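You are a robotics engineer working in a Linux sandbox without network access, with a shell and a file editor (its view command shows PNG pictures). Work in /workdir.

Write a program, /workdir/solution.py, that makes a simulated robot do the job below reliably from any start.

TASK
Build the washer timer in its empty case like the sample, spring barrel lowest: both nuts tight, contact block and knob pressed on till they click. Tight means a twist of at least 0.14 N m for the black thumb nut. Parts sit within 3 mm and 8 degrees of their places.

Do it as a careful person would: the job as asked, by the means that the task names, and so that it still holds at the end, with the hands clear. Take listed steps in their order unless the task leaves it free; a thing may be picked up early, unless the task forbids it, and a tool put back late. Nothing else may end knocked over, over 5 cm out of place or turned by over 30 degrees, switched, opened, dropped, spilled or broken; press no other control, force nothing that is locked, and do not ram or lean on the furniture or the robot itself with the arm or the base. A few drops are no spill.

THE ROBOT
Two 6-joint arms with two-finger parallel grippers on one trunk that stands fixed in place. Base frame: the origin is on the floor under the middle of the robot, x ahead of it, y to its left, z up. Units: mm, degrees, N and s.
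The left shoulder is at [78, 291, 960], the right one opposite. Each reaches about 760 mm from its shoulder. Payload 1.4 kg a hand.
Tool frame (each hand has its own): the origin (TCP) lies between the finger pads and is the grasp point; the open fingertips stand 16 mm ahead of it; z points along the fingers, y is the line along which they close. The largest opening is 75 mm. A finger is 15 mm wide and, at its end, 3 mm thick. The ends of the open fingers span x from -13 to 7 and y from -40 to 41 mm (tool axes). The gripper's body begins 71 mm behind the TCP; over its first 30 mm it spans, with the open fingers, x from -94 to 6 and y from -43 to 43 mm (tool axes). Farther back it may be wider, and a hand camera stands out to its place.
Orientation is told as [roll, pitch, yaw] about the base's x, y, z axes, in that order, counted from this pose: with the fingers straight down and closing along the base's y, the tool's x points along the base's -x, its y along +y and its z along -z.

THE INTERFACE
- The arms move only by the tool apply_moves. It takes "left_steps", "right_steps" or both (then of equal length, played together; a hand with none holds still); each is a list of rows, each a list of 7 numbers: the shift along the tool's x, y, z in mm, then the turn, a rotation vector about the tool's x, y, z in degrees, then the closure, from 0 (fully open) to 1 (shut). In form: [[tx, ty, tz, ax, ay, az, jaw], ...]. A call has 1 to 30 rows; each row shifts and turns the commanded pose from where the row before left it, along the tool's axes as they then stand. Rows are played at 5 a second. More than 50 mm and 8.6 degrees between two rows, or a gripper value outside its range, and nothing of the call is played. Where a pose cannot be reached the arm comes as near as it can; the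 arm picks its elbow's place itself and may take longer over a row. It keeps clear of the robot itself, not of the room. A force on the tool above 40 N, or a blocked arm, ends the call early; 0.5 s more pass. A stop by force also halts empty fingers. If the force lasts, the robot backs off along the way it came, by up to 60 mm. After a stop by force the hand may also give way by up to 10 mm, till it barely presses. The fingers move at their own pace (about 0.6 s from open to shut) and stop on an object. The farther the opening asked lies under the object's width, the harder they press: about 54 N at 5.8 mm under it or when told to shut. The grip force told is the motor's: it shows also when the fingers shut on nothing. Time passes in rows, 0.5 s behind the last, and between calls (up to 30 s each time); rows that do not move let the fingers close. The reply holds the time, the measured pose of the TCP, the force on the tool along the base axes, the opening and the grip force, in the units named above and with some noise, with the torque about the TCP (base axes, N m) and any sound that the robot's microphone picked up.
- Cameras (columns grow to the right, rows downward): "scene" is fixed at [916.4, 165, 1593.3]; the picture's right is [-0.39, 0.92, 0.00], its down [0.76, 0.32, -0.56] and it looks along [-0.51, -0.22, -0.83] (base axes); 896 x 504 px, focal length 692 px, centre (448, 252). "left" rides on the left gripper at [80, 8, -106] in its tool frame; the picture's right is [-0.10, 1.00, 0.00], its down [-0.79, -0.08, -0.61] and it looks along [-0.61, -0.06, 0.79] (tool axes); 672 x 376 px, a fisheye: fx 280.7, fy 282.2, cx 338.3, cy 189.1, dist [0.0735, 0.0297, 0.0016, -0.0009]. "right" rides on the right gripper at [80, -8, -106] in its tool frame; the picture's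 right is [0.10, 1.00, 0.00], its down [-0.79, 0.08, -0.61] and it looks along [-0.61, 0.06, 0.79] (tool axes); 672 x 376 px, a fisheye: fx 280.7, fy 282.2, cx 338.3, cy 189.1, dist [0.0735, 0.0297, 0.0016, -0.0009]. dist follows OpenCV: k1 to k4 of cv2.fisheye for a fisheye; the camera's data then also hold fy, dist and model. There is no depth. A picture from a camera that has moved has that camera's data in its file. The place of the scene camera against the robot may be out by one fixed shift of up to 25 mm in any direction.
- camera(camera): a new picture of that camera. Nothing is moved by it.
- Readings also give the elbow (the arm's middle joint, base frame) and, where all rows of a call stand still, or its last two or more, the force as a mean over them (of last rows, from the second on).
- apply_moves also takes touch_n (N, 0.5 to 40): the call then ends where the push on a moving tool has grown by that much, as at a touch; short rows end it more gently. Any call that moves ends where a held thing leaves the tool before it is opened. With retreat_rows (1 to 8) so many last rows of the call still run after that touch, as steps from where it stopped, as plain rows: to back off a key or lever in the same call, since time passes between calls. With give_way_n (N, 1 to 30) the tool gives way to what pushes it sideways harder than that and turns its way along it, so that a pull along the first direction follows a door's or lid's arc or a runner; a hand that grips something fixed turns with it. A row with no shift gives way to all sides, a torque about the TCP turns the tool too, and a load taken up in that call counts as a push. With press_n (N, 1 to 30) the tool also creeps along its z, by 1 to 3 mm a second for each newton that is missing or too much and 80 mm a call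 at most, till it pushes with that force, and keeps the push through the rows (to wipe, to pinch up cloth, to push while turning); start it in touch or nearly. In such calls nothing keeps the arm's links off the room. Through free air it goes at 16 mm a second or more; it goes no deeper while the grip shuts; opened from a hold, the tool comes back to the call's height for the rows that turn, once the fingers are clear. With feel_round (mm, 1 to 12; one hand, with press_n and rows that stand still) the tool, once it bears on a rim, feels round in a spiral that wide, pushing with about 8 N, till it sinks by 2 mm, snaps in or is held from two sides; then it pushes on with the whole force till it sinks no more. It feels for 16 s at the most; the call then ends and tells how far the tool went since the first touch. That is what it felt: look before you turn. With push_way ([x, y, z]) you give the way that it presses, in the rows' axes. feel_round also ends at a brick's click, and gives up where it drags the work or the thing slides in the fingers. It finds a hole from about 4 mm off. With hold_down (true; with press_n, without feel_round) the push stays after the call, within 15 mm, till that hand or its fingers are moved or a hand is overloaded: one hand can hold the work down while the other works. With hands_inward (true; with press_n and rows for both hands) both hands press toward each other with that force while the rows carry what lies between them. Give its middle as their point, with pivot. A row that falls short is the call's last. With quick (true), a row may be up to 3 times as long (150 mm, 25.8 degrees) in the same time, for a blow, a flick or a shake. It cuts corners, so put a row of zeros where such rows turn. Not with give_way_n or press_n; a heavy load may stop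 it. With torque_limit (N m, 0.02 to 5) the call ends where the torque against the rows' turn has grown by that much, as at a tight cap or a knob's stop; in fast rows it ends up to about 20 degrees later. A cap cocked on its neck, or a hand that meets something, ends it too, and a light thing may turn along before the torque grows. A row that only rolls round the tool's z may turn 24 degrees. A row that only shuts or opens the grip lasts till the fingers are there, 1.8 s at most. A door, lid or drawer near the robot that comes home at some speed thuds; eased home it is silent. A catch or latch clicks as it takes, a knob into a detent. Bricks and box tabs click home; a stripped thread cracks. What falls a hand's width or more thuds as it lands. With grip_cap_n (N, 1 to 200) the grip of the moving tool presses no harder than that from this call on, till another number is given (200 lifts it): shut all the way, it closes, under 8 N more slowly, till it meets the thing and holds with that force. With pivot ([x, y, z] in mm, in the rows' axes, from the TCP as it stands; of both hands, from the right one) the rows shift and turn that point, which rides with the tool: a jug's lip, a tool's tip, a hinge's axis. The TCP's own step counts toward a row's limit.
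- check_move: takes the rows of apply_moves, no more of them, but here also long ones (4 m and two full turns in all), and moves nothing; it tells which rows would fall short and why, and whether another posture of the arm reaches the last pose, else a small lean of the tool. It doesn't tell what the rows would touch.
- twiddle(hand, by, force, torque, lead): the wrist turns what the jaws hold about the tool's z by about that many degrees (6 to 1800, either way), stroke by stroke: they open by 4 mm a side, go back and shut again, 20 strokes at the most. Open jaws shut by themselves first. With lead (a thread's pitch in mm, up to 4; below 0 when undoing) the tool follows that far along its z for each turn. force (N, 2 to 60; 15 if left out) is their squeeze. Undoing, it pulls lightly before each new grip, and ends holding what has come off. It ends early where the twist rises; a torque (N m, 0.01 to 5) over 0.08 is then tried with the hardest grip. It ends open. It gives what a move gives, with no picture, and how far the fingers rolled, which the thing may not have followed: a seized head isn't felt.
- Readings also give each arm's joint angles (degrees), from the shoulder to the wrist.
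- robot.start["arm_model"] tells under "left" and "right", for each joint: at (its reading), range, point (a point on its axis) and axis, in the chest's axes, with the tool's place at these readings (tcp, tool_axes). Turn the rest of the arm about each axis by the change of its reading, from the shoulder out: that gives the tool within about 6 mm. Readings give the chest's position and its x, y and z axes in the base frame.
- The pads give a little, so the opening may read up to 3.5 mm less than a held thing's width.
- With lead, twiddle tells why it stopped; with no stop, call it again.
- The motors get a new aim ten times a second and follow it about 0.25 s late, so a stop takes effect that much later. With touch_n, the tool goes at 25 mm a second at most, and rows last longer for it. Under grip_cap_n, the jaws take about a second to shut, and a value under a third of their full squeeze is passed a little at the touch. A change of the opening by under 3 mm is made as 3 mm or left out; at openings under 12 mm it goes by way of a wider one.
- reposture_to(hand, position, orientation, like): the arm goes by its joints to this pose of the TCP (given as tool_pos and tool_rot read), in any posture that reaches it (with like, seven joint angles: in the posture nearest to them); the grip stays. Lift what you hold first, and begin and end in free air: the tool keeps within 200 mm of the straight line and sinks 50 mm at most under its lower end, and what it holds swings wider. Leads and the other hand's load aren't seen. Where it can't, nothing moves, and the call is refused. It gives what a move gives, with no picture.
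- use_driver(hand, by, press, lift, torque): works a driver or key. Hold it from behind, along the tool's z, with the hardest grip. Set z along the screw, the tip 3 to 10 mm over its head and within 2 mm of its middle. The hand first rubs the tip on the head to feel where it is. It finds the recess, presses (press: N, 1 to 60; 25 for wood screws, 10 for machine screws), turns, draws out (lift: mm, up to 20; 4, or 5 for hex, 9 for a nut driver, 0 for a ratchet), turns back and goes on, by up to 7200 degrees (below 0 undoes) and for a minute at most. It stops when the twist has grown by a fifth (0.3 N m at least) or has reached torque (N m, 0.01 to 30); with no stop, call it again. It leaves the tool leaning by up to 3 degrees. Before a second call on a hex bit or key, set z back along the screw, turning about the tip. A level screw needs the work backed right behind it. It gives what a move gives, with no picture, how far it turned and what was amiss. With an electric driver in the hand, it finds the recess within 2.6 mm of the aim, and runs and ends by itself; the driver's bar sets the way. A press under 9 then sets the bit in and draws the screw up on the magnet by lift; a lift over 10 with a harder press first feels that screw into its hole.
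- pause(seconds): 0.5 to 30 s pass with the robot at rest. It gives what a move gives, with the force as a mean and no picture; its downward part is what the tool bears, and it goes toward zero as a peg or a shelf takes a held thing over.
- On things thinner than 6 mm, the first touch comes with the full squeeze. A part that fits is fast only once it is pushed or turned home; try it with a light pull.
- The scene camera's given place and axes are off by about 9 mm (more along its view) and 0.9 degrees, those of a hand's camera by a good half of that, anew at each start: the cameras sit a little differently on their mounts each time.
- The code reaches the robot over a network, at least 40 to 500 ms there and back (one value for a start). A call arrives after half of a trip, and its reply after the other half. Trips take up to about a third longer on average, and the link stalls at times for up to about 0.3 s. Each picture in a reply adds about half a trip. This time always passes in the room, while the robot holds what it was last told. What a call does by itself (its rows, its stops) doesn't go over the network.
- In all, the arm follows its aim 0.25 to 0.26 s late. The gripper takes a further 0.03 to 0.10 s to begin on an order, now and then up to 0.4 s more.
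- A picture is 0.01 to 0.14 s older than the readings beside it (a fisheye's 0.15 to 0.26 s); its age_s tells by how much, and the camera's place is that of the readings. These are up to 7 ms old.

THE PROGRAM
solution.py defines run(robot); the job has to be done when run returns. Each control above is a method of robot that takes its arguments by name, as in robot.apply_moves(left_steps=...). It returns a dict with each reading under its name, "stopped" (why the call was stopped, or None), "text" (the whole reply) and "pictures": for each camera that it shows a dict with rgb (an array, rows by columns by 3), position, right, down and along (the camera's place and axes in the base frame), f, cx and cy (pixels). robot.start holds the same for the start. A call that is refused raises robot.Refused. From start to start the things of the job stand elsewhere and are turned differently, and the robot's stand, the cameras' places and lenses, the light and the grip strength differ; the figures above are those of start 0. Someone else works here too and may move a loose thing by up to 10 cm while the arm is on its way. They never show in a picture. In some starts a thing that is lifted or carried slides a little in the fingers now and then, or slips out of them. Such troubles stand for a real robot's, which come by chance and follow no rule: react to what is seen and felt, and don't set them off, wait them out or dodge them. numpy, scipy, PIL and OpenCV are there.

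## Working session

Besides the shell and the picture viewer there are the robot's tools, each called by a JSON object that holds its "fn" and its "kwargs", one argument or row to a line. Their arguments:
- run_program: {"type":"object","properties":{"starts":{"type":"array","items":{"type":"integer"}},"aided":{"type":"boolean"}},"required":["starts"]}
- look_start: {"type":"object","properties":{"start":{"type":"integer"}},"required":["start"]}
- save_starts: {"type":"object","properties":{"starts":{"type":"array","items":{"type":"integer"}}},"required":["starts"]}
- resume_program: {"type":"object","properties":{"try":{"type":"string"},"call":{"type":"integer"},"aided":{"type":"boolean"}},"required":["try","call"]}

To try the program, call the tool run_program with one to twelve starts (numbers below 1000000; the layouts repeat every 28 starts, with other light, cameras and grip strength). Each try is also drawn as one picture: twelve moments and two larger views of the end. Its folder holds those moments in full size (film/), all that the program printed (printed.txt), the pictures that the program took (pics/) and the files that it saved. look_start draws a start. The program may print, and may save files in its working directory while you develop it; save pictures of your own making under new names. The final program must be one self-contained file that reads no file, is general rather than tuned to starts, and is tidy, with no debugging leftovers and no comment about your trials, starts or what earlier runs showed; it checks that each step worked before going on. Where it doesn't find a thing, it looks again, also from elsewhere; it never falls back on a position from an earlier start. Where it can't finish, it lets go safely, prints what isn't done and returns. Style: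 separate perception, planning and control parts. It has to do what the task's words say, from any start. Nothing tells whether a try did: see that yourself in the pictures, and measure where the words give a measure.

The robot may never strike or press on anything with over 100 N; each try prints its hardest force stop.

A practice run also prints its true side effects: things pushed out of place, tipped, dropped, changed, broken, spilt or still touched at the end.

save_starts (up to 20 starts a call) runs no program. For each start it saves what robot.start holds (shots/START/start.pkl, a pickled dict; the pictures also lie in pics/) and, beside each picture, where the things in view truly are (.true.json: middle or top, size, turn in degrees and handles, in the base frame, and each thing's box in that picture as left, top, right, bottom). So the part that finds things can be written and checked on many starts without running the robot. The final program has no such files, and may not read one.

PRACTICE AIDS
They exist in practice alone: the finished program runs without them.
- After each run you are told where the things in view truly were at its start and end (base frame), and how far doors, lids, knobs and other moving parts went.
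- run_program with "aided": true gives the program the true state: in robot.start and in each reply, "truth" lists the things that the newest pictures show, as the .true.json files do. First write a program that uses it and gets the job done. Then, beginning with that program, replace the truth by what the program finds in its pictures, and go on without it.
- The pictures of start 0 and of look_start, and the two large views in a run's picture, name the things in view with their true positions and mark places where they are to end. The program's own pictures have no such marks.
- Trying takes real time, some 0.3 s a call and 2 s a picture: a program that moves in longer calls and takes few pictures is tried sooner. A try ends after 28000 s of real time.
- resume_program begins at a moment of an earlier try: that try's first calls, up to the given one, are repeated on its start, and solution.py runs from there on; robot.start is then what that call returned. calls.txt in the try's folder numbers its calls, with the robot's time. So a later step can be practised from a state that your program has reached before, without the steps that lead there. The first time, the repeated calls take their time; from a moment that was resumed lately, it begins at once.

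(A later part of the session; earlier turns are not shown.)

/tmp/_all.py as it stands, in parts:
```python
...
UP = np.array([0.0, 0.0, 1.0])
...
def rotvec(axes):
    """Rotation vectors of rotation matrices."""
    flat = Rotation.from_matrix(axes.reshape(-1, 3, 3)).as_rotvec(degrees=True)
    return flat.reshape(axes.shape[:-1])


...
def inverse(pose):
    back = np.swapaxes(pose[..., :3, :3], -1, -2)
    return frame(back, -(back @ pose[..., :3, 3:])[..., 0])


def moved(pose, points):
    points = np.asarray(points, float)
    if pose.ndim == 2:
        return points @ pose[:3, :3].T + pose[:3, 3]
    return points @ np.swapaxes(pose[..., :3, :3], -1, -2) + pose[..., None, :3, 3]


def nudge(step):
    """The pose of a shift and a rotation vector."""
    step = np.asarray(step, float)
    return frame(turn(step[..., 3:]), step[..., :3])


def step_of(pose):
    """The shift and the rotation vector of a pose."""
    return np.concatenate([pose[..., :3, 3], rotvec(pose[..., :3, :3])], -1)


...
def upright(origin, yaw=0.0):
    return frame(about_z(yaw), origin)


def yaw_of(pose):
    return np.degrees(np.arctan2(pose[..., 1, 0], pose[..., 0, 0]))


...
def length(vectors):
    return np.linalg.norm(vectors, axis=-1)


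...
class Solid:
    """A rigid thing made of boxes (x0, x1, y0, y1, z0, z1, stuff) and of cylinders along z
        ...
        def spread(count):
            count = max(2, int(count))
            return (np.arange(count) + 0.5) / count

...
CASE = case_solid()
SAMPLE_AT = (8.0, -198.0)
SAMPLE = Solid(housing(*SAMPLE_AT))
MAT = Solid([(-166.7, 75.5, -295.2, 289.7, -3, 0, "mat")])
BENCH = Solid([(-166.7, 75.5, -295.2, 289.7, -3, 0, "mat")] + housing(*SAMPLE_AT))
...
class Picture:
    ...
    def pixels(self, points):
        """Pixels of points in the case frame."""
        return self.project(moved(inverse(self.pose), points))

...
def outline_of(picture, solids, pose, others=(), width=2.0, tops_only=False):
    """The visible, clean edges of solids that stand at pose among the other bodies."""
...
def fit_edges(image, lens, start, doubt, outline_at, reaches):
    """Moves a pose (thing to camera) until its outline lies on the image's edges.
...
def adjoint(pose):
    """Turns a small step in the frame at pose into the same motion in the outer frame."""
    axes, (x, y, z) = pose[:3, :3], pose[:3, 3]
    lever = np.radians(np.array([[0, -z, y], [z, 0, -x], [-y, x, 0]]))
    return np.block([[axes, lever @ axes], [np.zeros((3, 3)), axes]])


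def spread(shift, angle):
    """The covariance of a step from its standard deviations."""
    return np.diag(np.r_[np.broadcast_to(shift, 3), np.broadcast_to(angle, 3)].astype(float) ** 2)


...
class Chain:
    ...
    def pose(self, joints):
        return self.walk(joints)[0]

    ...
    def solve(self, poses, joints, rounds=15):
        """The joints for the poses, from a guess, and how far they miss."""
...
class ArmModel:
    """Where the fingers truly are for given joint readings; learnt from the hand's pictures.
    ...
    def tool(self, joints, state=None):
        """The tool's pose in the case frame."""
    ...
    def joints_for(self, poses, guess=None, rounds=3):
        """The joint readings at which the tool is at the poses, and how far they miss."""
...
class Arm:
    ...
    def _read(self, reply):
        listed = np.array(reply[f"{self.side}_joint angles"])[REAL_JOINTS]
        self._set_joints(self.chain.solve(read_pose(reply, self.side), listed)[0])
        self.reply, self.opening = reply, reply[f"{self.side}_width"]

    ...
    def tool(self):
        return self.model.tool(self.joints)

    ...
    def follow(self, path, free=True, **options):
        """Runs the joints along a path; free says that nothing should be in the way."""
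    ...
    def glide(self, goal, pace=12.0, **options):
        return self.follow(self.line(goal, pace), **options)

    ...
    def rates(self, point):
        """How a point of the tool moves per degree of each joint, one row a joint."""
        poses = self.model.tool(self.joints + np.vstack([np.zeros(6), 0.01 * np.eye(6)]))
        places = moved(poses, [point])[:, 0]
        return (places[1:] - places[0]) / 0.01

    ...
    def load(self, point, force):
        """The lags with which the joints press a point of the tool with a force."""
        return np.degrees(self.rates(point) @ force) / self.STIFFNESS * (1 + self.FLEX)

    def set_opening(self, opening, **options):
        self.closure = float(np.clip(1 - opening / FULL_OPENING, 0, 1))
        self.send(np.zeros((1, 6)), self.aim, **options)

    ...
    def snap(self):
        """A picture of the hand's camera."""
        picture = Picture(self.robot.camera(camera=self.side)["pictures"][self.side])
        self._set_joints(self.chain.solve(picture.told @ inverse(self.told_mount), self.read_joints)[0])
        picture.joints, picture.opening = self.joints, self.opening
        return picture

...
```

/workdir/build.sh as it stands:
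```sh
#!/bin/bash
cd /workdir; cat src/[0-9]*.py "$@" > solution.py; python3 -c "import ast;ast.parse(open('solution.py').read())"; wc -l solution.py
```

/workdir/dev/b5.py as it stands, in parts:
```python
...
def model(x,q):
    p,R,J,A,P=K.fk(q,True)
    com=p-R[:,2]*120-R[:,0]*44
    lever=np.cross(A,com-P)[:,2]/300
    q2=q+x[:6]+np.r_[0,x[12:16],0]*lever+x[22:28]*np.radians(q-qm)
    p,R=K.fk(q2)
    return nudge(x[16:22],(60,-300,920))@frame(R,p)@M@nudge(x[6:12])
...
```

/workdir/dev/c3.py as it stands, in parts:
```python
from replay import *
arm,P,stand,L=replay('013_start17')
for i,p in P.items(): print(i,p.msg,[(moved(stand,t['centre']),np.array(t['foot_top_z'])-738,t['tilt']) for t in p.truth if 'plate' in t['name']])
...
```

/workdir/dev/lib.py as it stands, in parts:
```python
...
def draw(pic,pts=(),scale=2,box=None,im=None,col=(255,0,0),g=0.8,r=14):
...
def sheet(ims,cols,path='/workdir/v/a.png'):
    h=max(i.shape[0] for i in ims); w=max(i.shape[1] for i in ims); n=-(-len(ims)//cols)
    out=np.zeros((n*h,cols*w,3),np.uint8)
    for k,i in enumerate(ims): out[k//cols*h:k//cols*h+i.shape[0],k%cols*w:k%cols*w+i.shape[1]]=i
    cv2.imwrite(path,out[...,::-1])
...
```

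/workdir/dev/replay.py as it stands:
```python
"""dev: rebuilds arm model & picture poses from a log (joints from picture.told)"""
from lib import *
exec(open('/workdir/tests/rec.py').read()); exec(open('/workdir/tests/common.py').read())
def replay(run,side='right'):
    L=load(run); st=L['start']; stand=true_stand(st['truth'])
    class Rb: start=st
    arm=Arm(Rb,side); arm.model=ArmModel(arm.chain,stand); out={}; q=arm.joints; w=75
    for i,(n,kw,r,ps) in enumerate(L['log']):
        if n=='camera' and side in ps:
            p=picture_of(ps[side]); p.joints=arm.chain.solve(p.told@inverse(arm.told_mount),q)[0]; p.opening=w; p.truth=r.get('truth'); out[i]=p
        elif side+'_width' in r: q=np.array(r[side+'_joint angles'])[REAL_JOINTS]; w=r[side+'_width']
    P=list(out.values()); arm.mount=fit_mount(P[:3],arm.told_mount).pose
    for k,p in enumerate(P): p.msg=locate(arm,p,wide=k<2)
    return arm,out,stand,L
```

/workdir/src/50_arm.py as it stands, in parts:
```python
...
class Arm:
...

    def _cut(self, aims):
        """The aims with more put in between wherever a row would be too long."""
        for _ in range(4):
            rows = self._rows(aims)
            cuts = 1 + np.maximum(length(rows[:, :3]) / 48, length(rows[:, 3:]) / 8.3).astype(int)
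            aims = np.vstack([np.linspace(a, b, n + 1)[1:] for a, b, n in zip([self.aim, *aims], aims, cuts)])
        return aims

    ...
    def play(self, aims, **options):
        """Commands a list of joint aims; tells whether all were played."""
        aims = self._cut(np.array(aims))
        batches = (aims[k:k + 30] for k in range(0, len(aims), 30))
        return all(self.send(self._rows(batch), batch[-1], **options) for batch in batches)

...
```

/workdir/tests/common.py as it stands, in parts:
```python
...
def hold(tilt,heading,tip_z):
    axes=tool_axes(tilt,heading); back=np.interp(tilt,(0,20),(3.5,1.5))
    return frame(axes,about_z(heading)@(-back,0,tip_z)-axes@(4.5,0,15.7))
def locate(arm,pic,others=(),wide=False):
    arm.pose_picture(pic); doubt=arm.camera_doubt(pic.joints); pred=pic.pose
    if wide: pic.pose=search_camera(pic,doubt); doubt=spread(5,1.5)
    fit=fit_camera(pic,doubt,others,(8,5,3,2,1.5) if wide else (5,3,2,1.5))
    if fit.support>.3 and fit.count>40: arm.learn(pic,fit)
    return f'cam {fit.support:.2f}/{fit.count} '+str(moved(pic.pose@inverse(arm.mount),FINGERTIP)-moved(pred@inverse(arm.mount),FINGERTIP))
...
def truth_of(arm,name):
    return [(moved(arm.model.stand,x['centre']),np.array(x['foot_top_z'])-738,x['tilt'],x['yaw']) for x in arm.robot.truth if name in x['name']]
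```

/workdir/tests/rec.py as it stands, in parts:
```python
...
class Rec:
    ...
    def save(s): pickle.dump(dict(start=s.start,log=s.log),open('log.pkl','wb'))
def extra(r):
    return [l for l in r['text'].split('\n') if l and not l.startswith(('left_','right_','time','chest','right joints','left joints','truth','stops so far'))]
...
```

View /workdir/v/a.png

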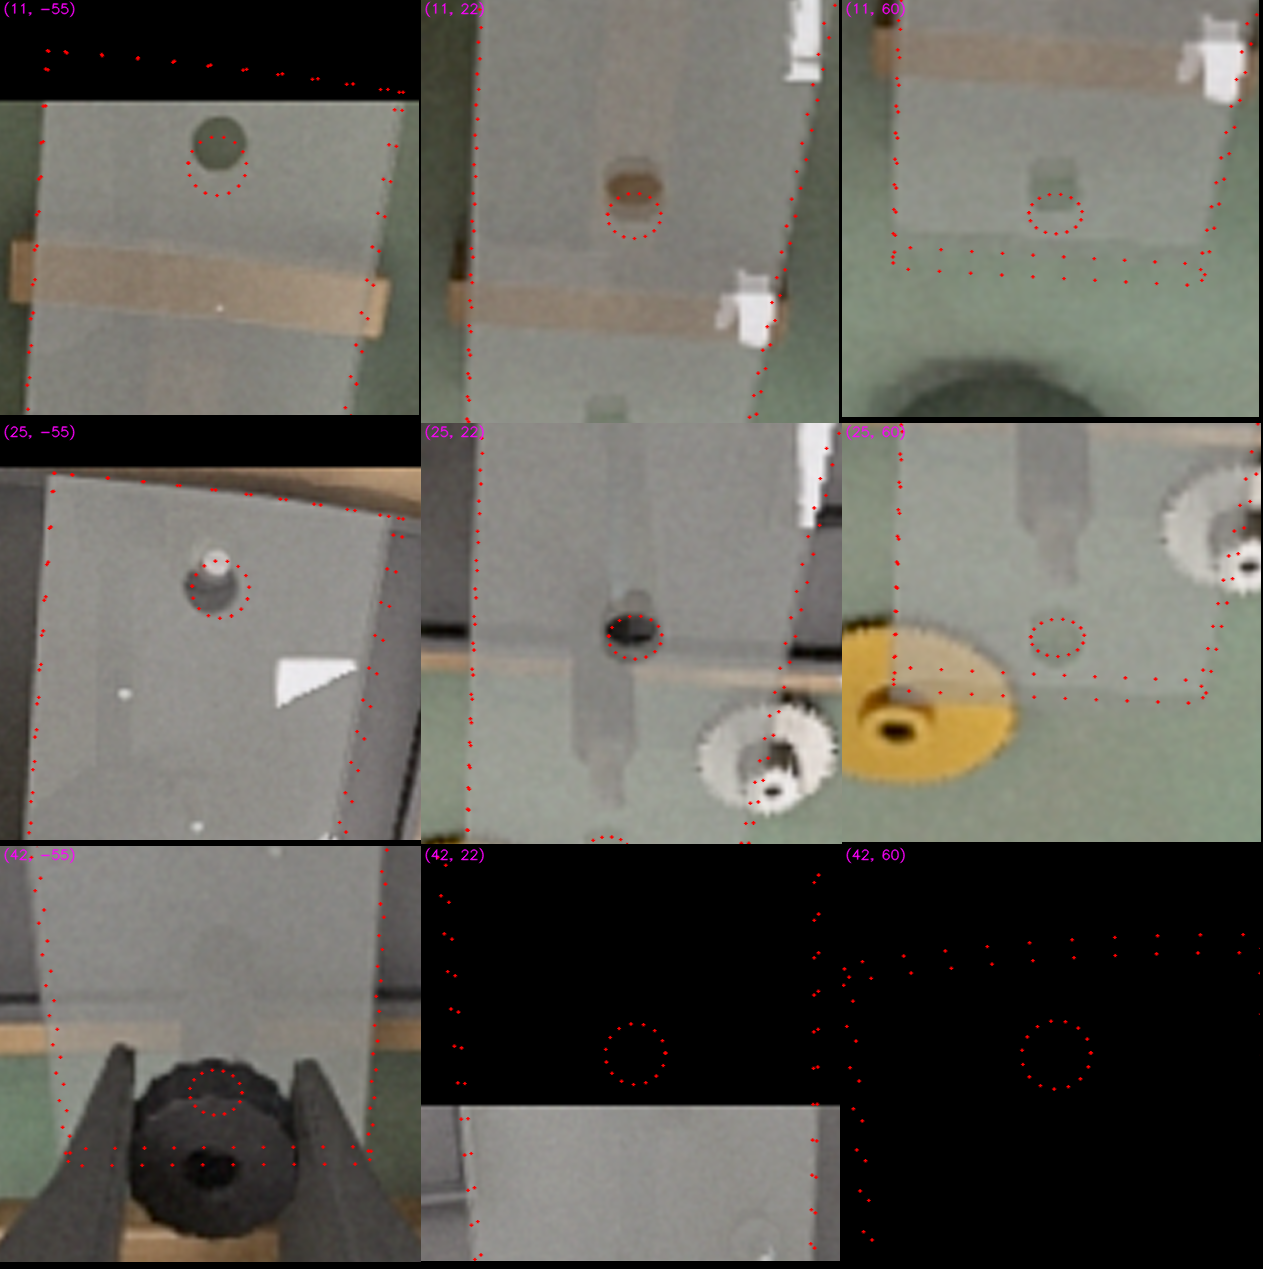

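```bash
cd /workdir/dev; cat > c4.py <<'E'
from replay import *
def fitcam(picture,solids,doubt,reaches=(3,2,1.5,1.5)):
    guess=picture.pose; tc=adjoint(guess)
    def at(T):
        picture.pose=inverse(T); return outline_of(picture,solids,np.eye(4),())
    f=fit_edges(picture.linear,picture,inverse(guess),tc@doubt@tc.T,at,reaches); picture.pose=inverse(f.pose); return f
def fitobj(p,solid,others):
    def at(T): return outline_of(p,[solid],p.pose@T,others)
    f=fit_edges(p.linear,p,inverse(p.pose),spread([3,3,.01],[.01,.01,.5]),at,(6,3,2,1.5)); return step_of(p.pose@f.pose),f
for run in ('013_start17','010_start24','008_start8'):
    arm,P,stand,L=replay(run)
    for i,p in list(P.items())[:5]:
        T0=p.pose; f=fitcam(p,[CASE],spread(3,1)); 
        s,g=fitobj(p,SAMPLE,[(MAT,np.eye(4))]); m,h=fitobj(p,MAT,[(SAMPLE,np.eye(4)),(CASE,np.eye(4))])
        sp=moved(nudge(s),(*SAMPLE_AT,12))
        print(run,i,p.msg[:14],'case',round(f.support,2),f.count,step_of(inverse(T0)@p.pose),'sample',sp[:2],s[5].round(2),round(g.support,2),g.count,'mat',m[[0,1,5]],round(h.support,2),h.count)
E
python3 c4.py
```

```text
013_start17 4 cam 0.80/1098  case 0.88 557 [-1.49  0.61  0.75  0.16  0.33  0.15] sample [   7.91 -197.21] -0.01 0.76 443 mat [-0.43 -0.59  0.02] 0.81 89
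013_start17 6 cam 0.77/1081  case 0.78 643 [-0.53 -0.04  0.33  0.    0.12  0.02] sample [   7.98 -197.73] -0.0 0.74 392 mat [-0.45  0.76  0.  ] 0.79 43
013_start17 8 cam 0.75/910 [ case 0.87 588 [-0.44 -0.57  0.64 -0.13  0.14  0.1 ] sample [   7.94 -197.67] 0.08 0.47 277 mat [0.12 0.95 0.16] 0.82 56
013_start17 11 cam 0.47/361 [ case 0.13 20 [ 0.03  0.1   0.01 -0.04  0.02 -0.04] sample [   7.99 -197.53] 0.01 0.48 323 mat [ 0.78  0.   -0.23] 0.85 20
013_start17 16 cam 0.69/613 [ case 0.73 166 [-0.49  0.33  0.32 -0.02  0.08  0.06] sample [   7.98 -197.45] 0.03 0.66 408 mat [-0.31  0.    0.  ] 0.91 46
010_start24 4 cam 0.83/1118  case 0.8 600 [-0.74  0.41  0.56  0.11  0.15  0.06] sample [   7.84 -197.48] -0.03 0.84 311 mat [0.06 0.88 0.04] 0.85 210
010_start24 6 cam 0.76/1038  case 0.73 683 [ 0.14 -0.84  0.45 -0.18 -0.02  0.02] sample [   8.08 -197.75] 0.13 0.85 297 mat [11.53 -0.93  0.01] 0.7 72
010_start24 9 cam 0.78/1045  case 0.76 578 [-0.38  0.02  0.44  0.02  0.08  0.01] sample [   7.95 -197.45] 0.01 0.77 268 mat [0.06 0.23 0.05] 0.89 192
010_start24 11 cam 0.78/1046  case 0.75 584 [ 0.17 -0.25  0.18 -0.04 -0.04 -0.03] sample [   8.04 -197.73] 0.05 0.76 270 mat [ 0.06 -0.15  0.01] 0.88 193
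010_start24 13 cam 0.76/1046  case 0.73 581 [ 0.37 -0.16  0.   -0.02 -0.09 -0.02] sample [   7.94 -197.85] 0.06 0.75 269 mat [-0.01 -0.43 -0.03] 0.85 195
008_start8 4 cam 0.83/1023  case 0.82 613 [ 0.36 -0.35  0.33 -0.06 -0.06  0.04] sample [   7.71 -197.6 ] -0.07 0.89 329 mat [11.12  0.16 -0.12] 0.76 92
008_start8 6 cam 0.81/1130  case 0.76 676 [ 0.88 -0.55  0.52 -0.09 -0.19 -0.07] sample [   8.12 -198.31] 0.15 0.92 326 mat [-0.28 -1.8   0.12] 0.75 122
008_start8 8 cam 0.74/892 [ case 0.82 549 [-0.82 -0.52  1.05 -0.09  0.23  0.14] sample [   7.74 -197.39] 0.03 0.55 271 mat [0.18 1.64 0.16] 0.8 64
008_start8 11 cam 0.95/37 [0 case 0.0 0 [-0. -0.  0.  0.  0.  0.] sample [   8. -198.] 0.0 0.0 0 mat [ 8.16  0.03 -0.04] 0.73 40
008_start8 17 cam 0.74/36 [0 case 0.0 0 [-0. -0. -0.  0.  0.  0.] sample [   8. -198.] 0.0 0.0 0 mat [ 0.6   0.39 -0.15] 0.72 36
```

```bash
cd /workdir/dev; cat > c5.py <<'E'
from replay import *
arm,P,stand,L=replay('013_start17')
ims=[]
for i in (11,16):
    p=P[i]; o=outline_of(p,(CASE,BENCH),np.eye(4)); pts=p.pixels(o.points)
    T=upright((-106.1,-194.7,10))
    im=draw(p,pts,2.4,(0,0,500,376),r=16); im=draw(p,p.pixels(moved(T,Solid([(-20,20,-71,71,0,4,'clear')],spacing=4).points)),2.4,(0,0,500,376),im=im,col=(0,0,255),r=16); ims.append(im)
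sheet(ims[:1],1)
E
python3 c5.py
```

```text
(no output)
```

View /workdir/v/a.png

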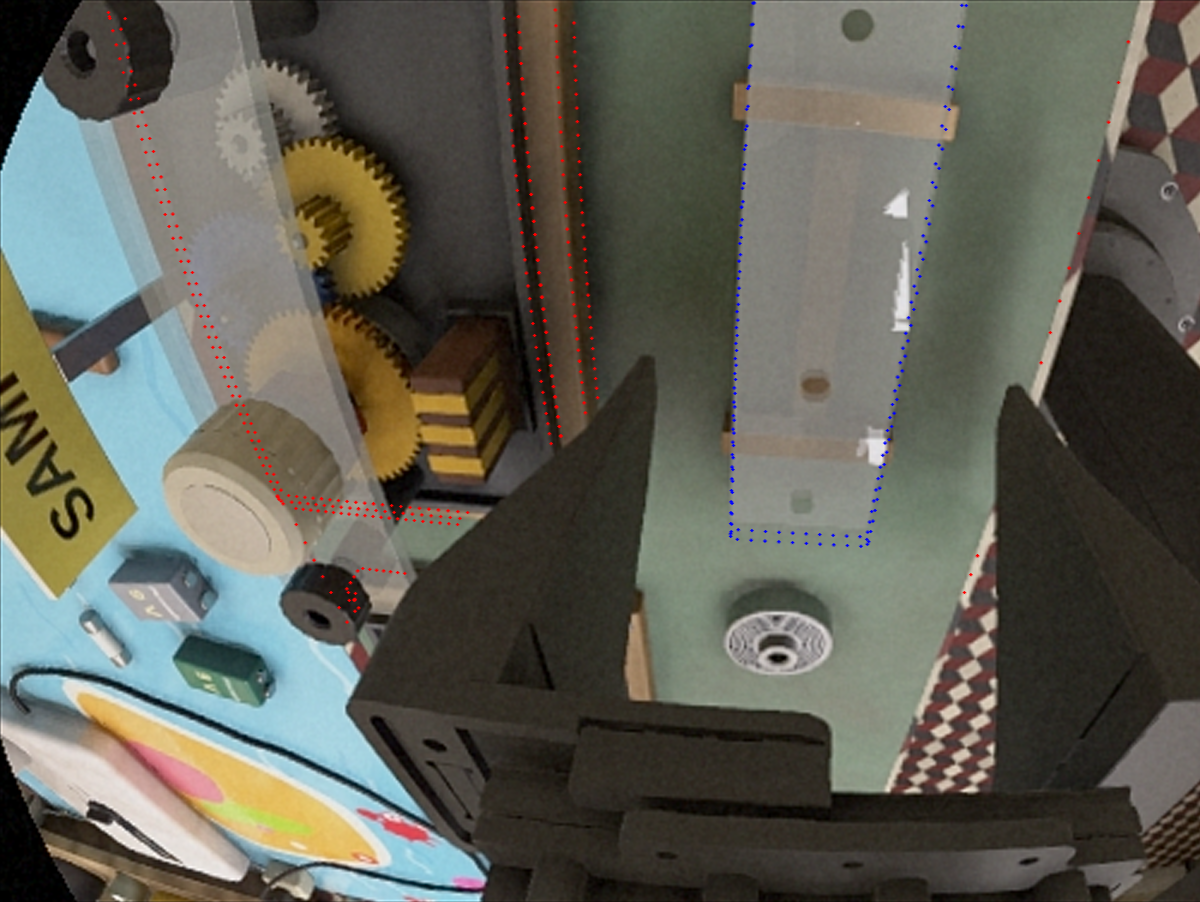

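```bash
cd /workdir; cat >> tests/rec.py <<'E'
def dump_state(obj,path,robot):
    class P(pickle.Pickler):
        def persistent_id(s,o):
            if o is robot: return ('robot',)
            if isinstance(o,type) and globals().get(o.__name__) is o and o.__module__==Rec.__module__: return ('cls',o.__name__)
    with open(path,'wb') as f: P(f).dump(obj)
def load_state(path,robot):
    class U(pickle.Unpickler):
        def persistent_load(s,k): return robot if k[0]=='robot' else globals()[k[1]]
    return U(open(path,'rb')).load()
E
cd dev; cat > c6.py <<'E'
from replay import *
arm,P,stand,L=replay('013_start17')
arm.model=ArmModel(arm.chain,stand)
for k,(i,p) in enumerate(P.items()):
    if i<41: locate(arm,p,wide=k<2)
arm.closure=1.0
dump_state((arm,L['start']),'/workdir/dev/st.pkl',arm.robot)
E
python3 c6.py; cd ..; cat > tests/t5.py <<'E'
def wrench(arm,pt):
    T=arm.model.tool(arm.joints+np.vstack([np.zeros(6),.01*np.eye(6)]))
    J=np.c_[np.degrees(arm.rates(pt)),rotvec(T[1:,:3,:3]@T[0,:3,:3].T)/.01]
    return J
def run(robot):
    R=Rec(robot); arm,start=load_state('/workdir/dev/st.pkl',R); R.start=start; arm.aim=None; arm._read(robot.start)
    try:
        stud=np.array([0,-60,0.]); G=hold(0,0,4.5); pt=inverse(G)[:3,3]; z=61
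        def pose(h,z): return upright(stud+UP*z,h)@G
        def arc(h0,h1,z,step=8):
            hs=np.linspace(h0,h1,int(np.ceil(abs(h1-h0)/step))+1); qs=[arm.joints]
            for h in hs: qs.append(arm.model.joints_for(pose(h,z),qs[-1])[0])
            return np.array(qs[2:])
        def now(): return yaw_of(arm.tool@inverse(G))
        print('h',now(),moved(arm.tool,pt))
        arm.set_opening(36); arm.glide(pose(now(),z),pace=4,free=False); arm.follow(arc(now(),110,z),free=False)
        for k in range(12):
            a=moved(arm.tool,pt)-stud
            arm.set_opening(0,grip_cap_n=15); w=(arm.opening,arm.reply['right_grasp_force'])
            path=arc(110,-70,z); arm.follow(path,free=False); r=arm.reply
            way=np.sign(path[-1]-path[-2]); ex=(arm.aim-arm.joints-np.where(way>0,arm.lag[1],arm.lag[0])) if arm.aim is not None else np.zeros(6)
            W=np.linalg.solve(wrench(arm,pt),ex*arm.STIFFNESS)
            print(k,'t',R.t,'start',a,w,'end',moved(arm.tool,pt)-stud,round(now(),1),'ex',ex,'W',W,'M',r['right_wrist_torque'],*extra(r))
            arm.set_opening(36); arm.follow(arc(-70,110,z),free=False,quick=False); arm.snap(); t=truth_of(arm,'nut')[0]; print('   ',t,truth_of(arm,'plate')[0][1:3]); z=t[1][0]
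    finally: R.save()
E
./build.sh tests/rec.py tests/common.py tests/t5.py
```

```text
1034 solution.py
```

{"fn": "resume_program", "kwargs": {
  "try": "013_start17",
  "call": 41,
  "aided": true
}}

```text
start 17: the program crashed; ended at 68 s after 0 calls; force stops 0; side effects: tm nut is still touched; picture: runs/014_start17/film.png
truly, at the start (base frame, mm): spring barrel middle [388.0, -156.0, 746.0], turned 52.0 degrees; white gear middle [453.0, 14.0, 745.0], turned 160.0 degrees; yellow gear middle [488.0, 306.0, 742.0], turned 91.0 degrees; blue gear middle [403.0, 106.0, 745.0], turned -22.0 degrees; brass gear middle [514.0, 66.0, 743.0], turned 90.0 degrees; switch cam middle [366.0, 193.0, 742.0], turned 38.0 degrees; timer top plate middle [386.0, -285.0, 750.0], turned -90.0 degrees; contact block middle [558.0, 171.0, 744.0], turned -121.0 degrees; black thumb nut middle [399.0, -75.0, 744.0], turned 106.0 degrees; black thumb nut middle [386.0, -2.0, 744.0], turned 87.0 degrees; timer knob middle [447.0, 251.0, 744.0], turned 129.0 degrees; soldering gun plug middle [618.0, 525.0, 773.0], turned -99.0 degrees; block battery middle [658.0, -140.0, 744.0], turned 100.0 degrees; block battery middle [659.0, -80.0, 744.0], turned 80.0 degrees; power strip switch middle [650.0, 520.0, 765.0], turned to 12.0 degrees (shut -12.0, open 12.0)
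truly, at the end (base frame, mm): spring barrel middle [388.0, -156.0, 746.0], turned 52.0 degrees; white gear middle [453.0, 14.0, 745.0], turned 160.0 degrees; yellow gear middle [488.0, 306.0, 742.0], turned 91.0 degrees; blue gear middle [403.0, 106.0, 745.0], turned -22.0 degrees; brass gear middle [514.0, 66.0, 743.0], turned 90.0 degrees; switch cam middle [366.0, 193.0, 742.0], turned 38.0 degrees; timer top plate middle [492.0, -91.0, 793.0], turned -91.0 degrees; contact block middle [558.0, 171.0, 744.0], turned -121.0 degrees; black thumb nut middle [492.0, -150.0, 806.0], turned 158.0 degrees; black thumb nut middle [386.0, -2.0, 744.0], turned 87.0 degrees; timer knob middle [447.0, 251.0, 744.0], turned 129.0 degrees; block battery middle [658.0, -140.0, 744.0], turned 100.0 degrees; block battery middle [659.0, -80.0, 744.0], turned 80.0 degrees; dusting brush middle [689.0, -268.0, 741.0], turned -10.0 degrees; cartridge fuse middle [748.0, -141.0, 741.0], turned -70.0 degrees; cartridge fuse middle [748.0, -80.0, 741.0], turned -90.0 degrees
truly, parts that move: power strip switch turns from -12 (shut) to 12 (open) degrees: 12 at the start, 12 to 12 on the way, 12 at the end
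Traceback (most recent call last):
  File "solution.py", line 1015, in run
    R=Rec(robot); arm,start=load_state('/workdir/dev/st.pkl',R); R.start=start; arm.aim=None; arm._read(robot.start)
                            ~~~~~~~~~~^^^^^^^^^^^^^^^^^^^^^^^^^
  File "solution.py", line 933, in load_state
    return U(open(path,'rb')).load()
           ~~~~~~~~~~~~~~~~~~~~~~~^^
ModuleNotFoundError: No module named 'lib'
```

```bash
cd /workdir; sed -i "s/ and o.__module__==Rec.__module__//" tests/rec.py; (cd dev; python3 c6.py); ./build.sh tests/rec.py tests/common.py tests/t5.py
```

```text
1034 solution.py
```

{"fn": "resume_program", "kwargs": {
  "try": "013_start17",
  "call": 41,
  "aided": true
}}

```text
start 17: the program ran to its end; ended at 250 s after 64 calls; force stops 0; side effects: none; picture: runs/015_start17/film.png
truly, at the start (base frame, mm): spring barrel middle [388.0, -156.0, 746.0], turned 52.0 degrees; white gear middle [453.0, 14.0, 745.0], turned 160.0 degrees; yellow gear middle [488.0, 306.0, 742.0], turned 91.0 degrees; blue gear middle [403.0, 106.0, 745.0], turned -22.0 degrees; brass gear middle [514.0, 66.0, 743.0], turned 90.0 degrees; switch cam middle [366.0, 193.0, 742.0], turned 38.0 degrees; timer top plate middle [386.0, -285.0, 750.0], turned -90.0 degrees; contact block middle [558.0, 171.0, 744.0], turned -121.0 degrees; black thumb nut middle [399.0, -75.0, 744.0], turned 106.0 degrees; black thumb nut middle [386.0, -2.0, 744.0], turned 87.0 degrees; timer knob middle [447.0, 251.0, 744.0], turned 129.0 degrees; soldering gun plug middle [618.0, 525.0, 773.0], turned -99.0 degrees; block battery middle [658.0, -140.0, 744.0], turned 100.0 degrees; block battery middle [659.0, -80.0, 744.0], turned 80.0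 degrees; power strip switch middle [650.0, 520.0, 765.0], turned to 12.0 degrees (shut -12.0, open 12.0)
truly, at the end (base frame, mm): spring barrel middle [388.0, -156.0, 746.0], turned 52.0 degrees; white gear middle [453.0, 14.0, 745.0], turned 160.0 degrees; yellow gear middle [488.0, 306.0, 742.0], turned 91.0 degrees; blue gear middle [403.0, 106.0, 745.0], turned -22.0 degrees; brass gear middle [514.0, 66.0, 743.0], turned 90.0 degrees; switch cam middle [366.0, 193.0, 742.0], turned 38.0 degrees; timer top plate middle [491.0, -89.0, 793.0], turned -90.0 degrees; contact block middle [558.0, 171.0, 744.0], turned -121.0 degrees; black thumb nut middle [492.0, -150.0, 801.0], turned 157.0 degrees; black thumb nut middle [386.0, -2.0, 744.0], turned 87.0 degrees; timer knob middle [447.0, 251.0, 744.0], turned 129.0 degrees; block battery middle [658.0, -140.0, 744.0], turned 100.0 degrees; block battery middle [659.0, -80.0, 744.0], turned 80.0 degrees; dusting brush middle [689.0, -268.0, 741.0], turned -10.0 degrees; cartridge fuse middle [748.0, -141.0, 741.0], turned -70.0 degrees; cartridge fuse middle [748.0, -80.0, 741.0], turned -90.0 degrees
truly, parts that move: power strip switch turns from -12 (shut) to 12 (open) degrees: 12 at the start, 12 to 12 on the way, 12 at the end
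9) end [ 1.68 -0.22 57.91] -69.2 ex [ 0.03 -0.29 -0.18  0.9  -0.07  0.83] W [   0.73    0.62    1.44 -212.95  333.93 -107.08] M [0.05, -0.05, 0.07]
    (array([ -0.1, -59.7,  66. ]), array([60., 72.]), 0, 157.0) (array([53., 57.]), 0)
4 t 139.4 start [-0.56  0.72 57.46] (18.6, 14.5) end [ 1.67 -0.36 58.57] -69.5 ex [ 0.06 -0.26  0.15  0.39 -0.07  0.52] W [  -3.03   -0.35    0.31  101.4  -719.47 -219.83] M [0.08, 0.03, 0.03]
    (array([ -0.1, -59.7,  66. ]), array([60., 72.]), 0, -24.0) (array([53., 57.]), 0)
5 t 154.3 start [-1.52  0.18 54.82] (18.6, 14.9) end [ 1.52  0.08 57.64] -69.2 ex [-0.01 -0.23 -0.13  0.77 -0.07  0.79] W [   0.43    0.41    1.12 -149.25  235.11 -115.01] M [0.1, -0.12, 0.03]
    (array([ -0.1, -59.7,  65. ]), array([59., 71.]), 0, 157.0) (array([53., 57.]), 0)
6 t 169.0 start [-0.58  1.26 55.85] (18.6, 17.0) end [ 1.5  -0.59 57.61] -69.1 ex [ 0.02 -0.43  0.5   0.07 -0.2   0.93] W [   -8.2     -1.54    -0.37   483.38 -2110.15  -515.38] M [0.01, -0.02, 0.06]
    (array([ -0.1, -59.7,  65. ]), array([59., 71.]), 0, -23.0) (array([53., 57.]), 0)
7 t 184.0 start [-2.46  0.9  55.59] (18.6, 16.1) end [ 1.73 -0.82 57.64] -69.6 ex [-0.11 -0.3   0.34  0.15 -0.62  0.33] W [   -5.42    -1.52    -0.18   489.55 -1365.59  -285.88] M [0.03, -0.15, 0.05]
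    (array([ -0.1, -59.7,  65. ]), array([59., 71.]), 0, 157.0) (array([53., 57.]), 0)
8 t 198.8 start [-0.83  1.02 56.85] (18.6, 15.5) end [ 1.42  0.42 58.18] -69.5 ex [-0.13 -0.17  0.18  0.28 -0.28  0.32] W [  -2.79   -0.94    0.04  262.79 -674.28 -179.73] M [0.05, -0.14, 0.06]
    (array([ -0.1, -59.7,  64. ]), array([58., 70.]), 0, -23.0) (array([53., 57.]), 0)
9 t 213.6 start [-2.19  3.19 56.7 ] (18.6, 16.8) end [ 1.85 -1.19 58.79] -69.7 ex [-0.09  0.    0.31 -0.02 -0.73  0.23] W [  -3.36   -1.03   -0.76  411.23 -846.44 -179.31] M [0.01, -0.13, 0.06]
    (array([ -0.1, -59.7,  64. ]), array([58., 70.]), 0, 157.0) (array([53., 57.]), 0)
10 t 228.5 start [-1.83  2.76 55.71] (18.6, 15.3) end [ 1.97 -0.93 57.63] -69.7 ex [-0.07  0.17 -0.29  0.69 -0.58  0.26] W [   4.61    1.03    0.74 -233.95 1337.45  148.33] M [0.04, -0.11, 0.03]
    (array([ -0.1, -59.7,  63. ]), array([57., 69.]), 0, -23.0) (array([53., 57.]), 0)
11 t 243.5 start [-2.99  3.06 56.59] (18.6, 15.0) end [ 1.95 -2.01 58.16] -69.2 ex [-0.07 -0.03  0.49 -0.17 -0.91  0.7 ] W [   -5.63    -1.34    -1.21   564.42 -1452.34  -347.41] M [0.02, 0.13, 0.11]
    (array([ -0.1, -59.7,  63. ]), array([57., 69.]), 0, 157.0) (array([53., 57.]), 0)
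```

```bash
cd /workdir; head -8 runs/015_start17/printed.txt; head -12 runs/015_start17/calls.txt; tail -8 runs/015_start17/calls.txt
```

```text
h 91.23642235476245 [ -2.13 -54.17  56.72]
0 t 80.5 start [-2.52 -0.65 55.09] (18.6, 16.0) end [ 1.33  0.58 56.54] -69.2 ex [ 0.08 -0.7   0.17  0.68  0.34  0.9 ] W [   -5.78    -0.74     1.25   102.72 -1412.14  -415.8 ] M [0.02, -0.11, 0.06]
    (array([ -0.1, -59.7,  67. ]), array([61., 73.]), 0, -23.0) (array([53., 57.]), 0)
1 t 95.3 start [-0.35  0.58 56.09] (18.6, 15.8) end [ 1.68  0.13 57.02] -69.3 ex [ 0.07 -0.53 -0.    0.82  0.14  0.76] W [  -2.73   -0.11    1.4   -46.99 -587.26 -250.14] M [0.02, -0.1, 0.03]
    (array([ -0.1, -59.7,  67. ]), array([61., 73.]), 0, 157.0) (array([53., 57.]), 0)
2 t 110.0 start [-1.16  0.82 56.3 ] (18.6, 14.2) end [ 1.87 -0.19 58.55] -69.5 ex [ 0.04 -0.23 -0.15  0.8  -0.06  0.5 ] W [   0.66    0.51    1.19 -179.06  302.47  -53.99] M [0.03, -0.05, 0.06]
    (array([ -0.1, -59.7,  67. ]), array([61., 73.]), 0, -23.0) (array([53., 57.]), 0)
3 t 124.8 start [-0.76  1.04 55.94] (18.6, 15.9) end [ 1.68 -0.22 57.91] -69.2 ex [ 0.03 -0.29 -0.18  0.9  -0.07  0.83] W [   0.73    0.62    1.44 -212.95  333.93 -107.08] M [0.05, -0.05, 0.07]
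1 0.8 s reposture_to
2 4.2 s apply_moves
3 5.0 s reposture_to
4 7.8 s apply_moves
5 7.9 s camera
6 10.3 s apply_moves
7 10.4 s camera
8 13.9 s apply_moves
9 13.9 s camera
10 18.4 s apply_moves
11 20.2 s apply_moves
12 20.2 s camera
98 229.5 s apply_moves
99 235.5 s apply_moves
100 235.6 s camera
101 237.7 s apply_moves
102 243.5 s apply_moves
103 244.5 s apply_moves
104 250.3 s apply_moves
105 250.4 s camera
```

```bash
cd /workdir; python3 - <<'E'
p='src/50_arm.py'; s=open(p).read()
s=s.replace('''    def _cut(self, aims):''','''    def _cut(self, aims, longest):''').replace("np.maximum(length(rows[:, :3]) / 48, length(rows[:, 3:]) / 8.3).astype(int)","(np.maximum(length(rows[:, :3]) / 48, length(rows[:, 3:]) / 8.3) / longest).astype(int)")
s=s.replace("aims = self._cut(np.array(aims))",'aims = self._cut(np.array(aims), 3 if options.get("quick") else 1)')
open(p,'w').write(s)
E
cat > tests/t5.py <<'E'
def run(robot):
    R=Rec(robot); arm,start=load_state('/workdir/dev/st.pkl',R); R.start=start; arm.aim=None; arm.closure=1-36/75; arm._read(robot.start)
    try:
        stud=np.array([0,-60,0.]); G=hold(0,0,5.5); pt=inverse(G)[:3,3]; z=57
        def pose(h,z): return upright(stud+UP*z,h)@G
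        def arc(h0,h1,z,step=8):
            hs=np.linspace(h0,h1,int(np.ceil(abs(h1-h0)/step))+1); qs=[arm.joints]
            for h in hs: qs.append(arm.model.joints_for(pose(h,z),qs[-1])[0])
            return np.array(qs[2:])
        def now(): return yaw_of(arm.tool@inverse(G))
        def say(tag):
            r=arm.reply; print(tag,'t',R.t,'at',moved(arm.tool,pt)-stud,round(now(),1),'lag',arm.aim-arm.joints if arm.aim is not None else None,'F',r['right_force'],'M',r['right_wrist_torque'],arm.opening,r['right_grasp_force'],*extra(r))
        arm.follow(arc(110,100,z),free=False); arm.follow(arc(100,110,z),free=False)
        for k,(cap,span) in enumerate([(8,180),(8,180),(8,90),(15,90),(25,60),(40,40),(200,30)]):
            arm.set_opening(0,grip_cap_n=cap); say(f'cap {cap} shut')
            n=3
            for j in range(n):
                arm.follow(arc(110-span*j/n,110-span*(j+1)/n,z,16 if k<2 else 6),free=False,quick=k<2); say('   turn')
            arm.set_opening(40); arm.follow(arc(110-span,110,z,16),free=False,quick=True); arm.snap(); t=truth_of(arm,'nut')[0]; print('   ',t,truth_of(arm,'plate')[0][1:3])
    finally: R.save()
E
./build.sh tests/rec.py tests/common.py tests/t5.py
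```

```text
1029 solution.py
```

{"fn": "resume_program", "kwargs": {
  "try": "015_start17",
  "call": 105,
  "aided": true
}}

```text
start 17: the program ran to its end; ended at 330 s after 53 calls; force stops 0; side effects: none; picture: runs/016_start17/film.png
truly, at the start (base frame, mm): spring barrel middle [388.0, -156.0, 746.0], turned 52.0 degrees; white gear middle [453.0, 14.0, 745.0], turned 160.0 degrees; yellow gear middle [488.0, 306.0, 742.0], turned 91.0 degrees; blue gear middle [403.0, 106.0, 745.0], turned -22.0 degrees; brass gear middle [514.0, 66.0, 743.0], turned 90.0 degrees; switch cam middle [366.0, 193.0, 742.0], turned 38.0 degrees; timer top plate middle [386.0, -285.0, 750.0], turned -90.0 degrees; contact block middle [558.0, 171.0, 744.0], turned -121.0 degrees; black thumb nut middle [399.0, -75.0, 744.0], turned 106.0 degrees; black thumb nut middle [386.0, -2.0, 744.0], turned 87.0 degrees; timer knob middle [447.0, 251.0, 744.0], turned 129.0 degrees; soldering gun plug middle [618.0, 525.0, 773.0], turned -99.0 degrees; block battery middle [658.0, -140.0, 744.0], turned 100.0 degrees; block battery middle [659.0, -80.0, 744.0], turned 80.0 degrees; power strip switch middle [650.0, 520.0, 765.0], turned to 12.0 degrees (shut -12.0, open 12.0)
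truly, at the end (base frame, mm): spring barrel middle [388.0, -156.0, 746.0], turned 52.0 degrees; white gear middle [453.0, 14.0, 745.0], turned 160.0 degrees; yellow gear middle [488.0, 306.0, 742.0], turned 91.0 degrees; blue gear middle [403.0, 106.0, 745.0], turned -22.0 degrees; brass gear middle [514.0, 66.0, 743.0], turned 90.0 degrees; switch cam middle [366.0, 193.0, 742.0], turned 38.0 degrees; timer top plate middle [491.0, -89.0, 793.0], turned -90.0 degrees; contact block middle [558.0, 171.0, 744.0], turned -121.0 degrees; black thumb nut middle [492.0, -150.0, 801.0], turned 104.0 degrees; black thumb nut middle [386.0, -2.0, 744.0], turned 87.0 degrees; timer knob middle [447.0, 251.0, 744.0], turned 129.0 degrees; block battery middle [658.0, -140.0, 744.0], turned 100.0 degrees; block battery middle [659.0, -80.0, 744.0], turned 80.0 degrees; dusting brush middle [689.0, -268.0, 741.0], turned -10.0 degrees; cartridge fuse middle [748.0, -141.0, 741.0], turned -70.0 degrees; cartridge fuse middle [748.0, -80.0, 741.0], turned -90.0 degrees
truly, parts that move: power strip switch turns from -12 (shut) to 12 (open) degrees: 12 at the start, 12 to 12 on the way, 12 at the end
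94.7 at [ -2.2  -15.95  62.18] 86.5 lag None F [0.3, 0.5, 0.3] M [-0.01, -0.02, 0.0] 0.0 5.9 stopped in row 5 (right hand): the held thing left the tool; the commanded pose is now the measured one
   turn t 297.7 at [ -4.25 -15.79  62.42] 49.6 lag [ 0.38  2.   -1.36 -1.13 -2.22  1.61] F [-5.6, -2.7, 0.6] M [-0.01, -0.01, 0.02] 0.0 6.1
   turn t 299.7 at [ -6.27 -12.04  62.29] 20.1 lag [-0.15  1.98 -1.27 -1.28 -0.55  1.52] F [-6.0, -2.2, 1.3] M [0.04, -0.01, 0.01] 0.0 6.1
    (array([ -0.1, -59.7,  63. ]), array([57., 69.]), 0, 139.0) (array([53., 57.]), 0)
cap 25 shut t 304.8 at [-2.14 -1.78 52.16] 110.7 lag [ 0.23 -2.06  0.79 -0.95 -0.39 -0.64] F [1.8, 1.1, -0.6] M [0.01, -0.05, 0.01] 19.0 22.5
   turn t 306.6 at [-1.54  0.99 53.67] 91.5 lag [-0.8   1.24 -1.38  1.09 -0.51  2.25] F [-4.6, -1.9, -0.4] M [-0.02, -0.02, 0.2] 18.6 20.7
   turn t 308.4 at [-1.07  0.22 54.24] 71.7 lag [-0.73  1.7  -2.13  1.67 -0.49  2.54] F [-5.2, -1.6, -0.6] M [-0.03, -0.06, 0.21] 19.0 25.3
   turn t 310.2 at [-0.27  1.87 54.19] 52.2 lag [-0.96  1.11 -1.01  1.09  1.25  2.76] F [-4.3, -1.6, -0.2] M [0.04, -0.01, 0.22] 18.6 23.6
    (array([ -0.1, -59.7,  63. ]), array([57., 69.]), 0, 131.0) (array([53., 57.]), 0)
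cap 40 shut t 314.8 at [-1.28 -3.   52.33] 110.1 lag [ 0.58 -1.88  0.56 -0.63 -0.   -0.87] F [1.8, 0.3, 0.1] M [-0.08, -0.28, 0.03] 18.6 34.6
   turn t 316.3 at [-1.53 -1.9  53.27] 99.1 lag [-0.65  0.7  -0.59  0.05 -0.92  3.34] F [-3.6, -1.6, -1.0] M [0.0, -0.09, 0.28] 19.0 36.0
   turn t 318.0 at [-1.48  0.21 53.43] 84.7 lag [-0.6   1.22 -1.38  1.07 -0.23  2.3 ] F [-3.5, -1.0, 0.1] M [-0.01, -0.07, 0.2] 18.6 35.0
   turn t 319.6 at [-0.74  1.45 53.54] 72.8 lag [-0.88  0.94 -0.87  0.73 -0.4   3.51] F [-5.4, -1.6, -0.5] M [0.01, -0.11, 0.4] 18.6 35.3
    (array([ -0.1, -59.7,  63. ]), array([57., 69.]), 0, 122.0) (array([53., 57.]), 0)
cap 200 shut t 323.3 at [-1.84 -1.84 53.17] 110.1 lag [ 0.6  -1.91  0.89 -1.03  0.41 -0.84] F [2.5, 0.6, 0.8] M [0.27, -0.25, 0.0] 18.6 58.4
   turn t 324.7 at [-1.6  -0.4  53.93] 103.1 lag [-0.76  1.56 -1.96  1.22 -0.78  3.88] F [-3.4, -1.6, -0.1] M [-0.02, -0.11, 0.37] 18.2 58.7
   turn t 326.1 at [-1.55 -0.06 54.09] 93.6 lag [-0.79  1.23 -1.3   0.58 -0.61  4.4 ] F [-5.3, -2.3, -0.1] M [-0.07, -0.29, 0.49] 18.2 59.1
   turn t 327.7 at [-1.14  0.47 54.15] 84.1 lag [-0.95  1.31 -1.46  0.8   1.06  4.76] F [-4.9, -2.4, 0.4] M [0.22, -0.27, 0.61] 18.6 59.1
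    (array([ -0.1, -59.7,  63. ]), array([57., 69.]), 0, 104.0) (array([53., 57.]), 0)
```

```bash
cd /workdir; head -22 runs/016_start17/printed.txt
```

```text
cap 8 shut t 256.0 at [-1.46 -2.27 52.  ] 110.1 lag [ 0.65 -1.72  0.26 -0.31  0.39 -0.79] F [3.4, 0.7, 0.3] M [0.04, 0.0, 0.02] 19.0 7.2
   turn t 257.8 at [-1.65 -0.2  54.3 ] 51.6 lag [-0.64  1.31 -1.43  1.01 -0.26  2.54] F [-4.0, -0.7, 0.4] M [0.05, 0.05, 0.07] 19.4 10.3
   turn t 259.6 at [-4.13  2.5  54.82] -8.7 lag [-0.93 -1.92  1.27 -1.53  1.68  1.97] F [4.5, 2.3, 1.1] M [-0.01, 0.0, 0.1] 19.8 11.0
   turn t 261.4 at [-1.23  7.52 54.34] -68.0 lag [-1.18 -1.76  0.79  0.02  2.11  2.31] F [2.3, 2.5, 1.4] M [0.02, -0.01, 0.13] 19.8 10.9
    (array([ -0.1, -59.7,  63. ]), array([57., 69.]), 0, 141.0) (array([53., 57.]), 0)
cap 8 shut t 268.1 at [-1.69 -2.37 52.79] 110.1 lag [ 0.5  -1.97  0.85 -0.96  0.03 -0.96] F [4.2, 0.8, -0.2] M [-0.06, 0.01, -0.06] 19.4 9.7
   turn t 270.5 at [-2.55 -0.8  54.45] 50.5 lag [-0.5   1.15 -1.13  0.63 -0.2   1.55] F [-5.6, -1.8, 0.5] M [0.0, -0.02, 0.09] 19.8 8.0
   turn t 272.3 at [-3.85  2.53 55.01] -8.3 lag [-0.92 -1.46  0.48 -0.85  1.76  2.31] F [4.9, 2.8, 1.7] M [-0.01, 0.0, 0.13] 19.8 9.1
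   turn t 274.1 at [-1.6   6.87 54.45] -68.0 lag [-1.13 -2.05  1.36 -0.64  2.08  2.38] F [2.5, 2.0, 0.4] M [0.04, -0.05, 0.09] 19.8 8.1
    (array([ -0.1, -59.7,  63. ]), array([57., 69.]), 0, 139.0) (array([53., 57.]), 0)
cap 8 shut t 280.8 at [-2.43 -0.85 52.51] 110.3 lag [ 0.4  -1.88  0.67 -0.84  0.3  -0.82] F [4.0, 0.9, 0.7] M [-0.02, 0.03, -0.02] 19.4 9.8
   turn t 282.9 at [-0.83  1.3  54.19] 80.8 lag [-0.67  1.23 -1.2   1.14 -0.22  1.71] F [-4.9, -2.5, -0.4] M [-0.02, -0.07, 0.12] 19.4 10.1
   turn t 284.9 at [-0.56  1.28 54.82] 51.0 lag [-0.6   1.75 -2.04  1.8   0.    1.91] F [-5.3, -3.0, -0.2] M [-0.02, -0.07, 0.11] 19.4 10.1
   turn t 286.9 at [-0.7   1.5  55.43] 21.0 lag [-0.86  1.04 -0.62  0.75  1.22  1.66] F [-5.7, -0.6, 0.3] M [0.01, -0.03, 0.11] 19.4 10.2
    (array([ -0.1, -59.7,  63. ]), array([57., 69.]), 0, 139.0) (array([53., 57.]), 0)
cap 15 shut t 292.6 at [  4.96 -21.13  51.72] 109.0 lag [ 1.62 -2.05 -0.05  0.09 -3.32 -0.99] F [6.0, -3.1, -0.2] M [0.05, 0.01, -0.06] 15.6 12.8
   turn t 294.7 at [ -2.2  -15.95  62.18] 86.5 lag None F [0.3, 0.5, 0.3] M [-0.01, -0.02, 0.0] 0.0 5.9 stopped in row 5 (right hand): the held thing left the tool; the commanded pose is now the measured one
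   turn t 297.7 at [ -4.25 -15.79  62.42] 49.6 lag [ 0.38  2.   -1.36 -1.13 -2.22  1.61] F [-5.6, -2.7, 0.6] M [-0.01, -0.01, 0.02] 0.0 6.1
   turn t 299.7 at [ -6.27 -12.04  62.29] 20.1 lag [-0.15  1.98 -1.27 -1.28 -0.55  1.52] F [-6.0, -2.2, 1.3] M [0.04, -0.01, 0.01] 0.0 6.1
    (array([ -0.1, -59.7,  63. ]), array([57., 69.]), 0, 139.0) (array([53., 57.]), 0)
cap 25 shut t 304.8 at [-2.14 -1.78 52.16] 110.7 lag [ 0.23 -2.06  0.79 -0.95 -0.39 -0.64] F [1.8, 1.1, -0.6] M [0.01, -0.05, 0.01] 19.0 22.5
   turn t 306.6 at [-1.54  0.99 53.67] 91.5 lag [-0.8   1.24 -1.38  1.09 -0.51  2.25] F [-4.6, -1.9, -0.4] M [-0.02, -0.02, 0.2] 18.6 20.7
```

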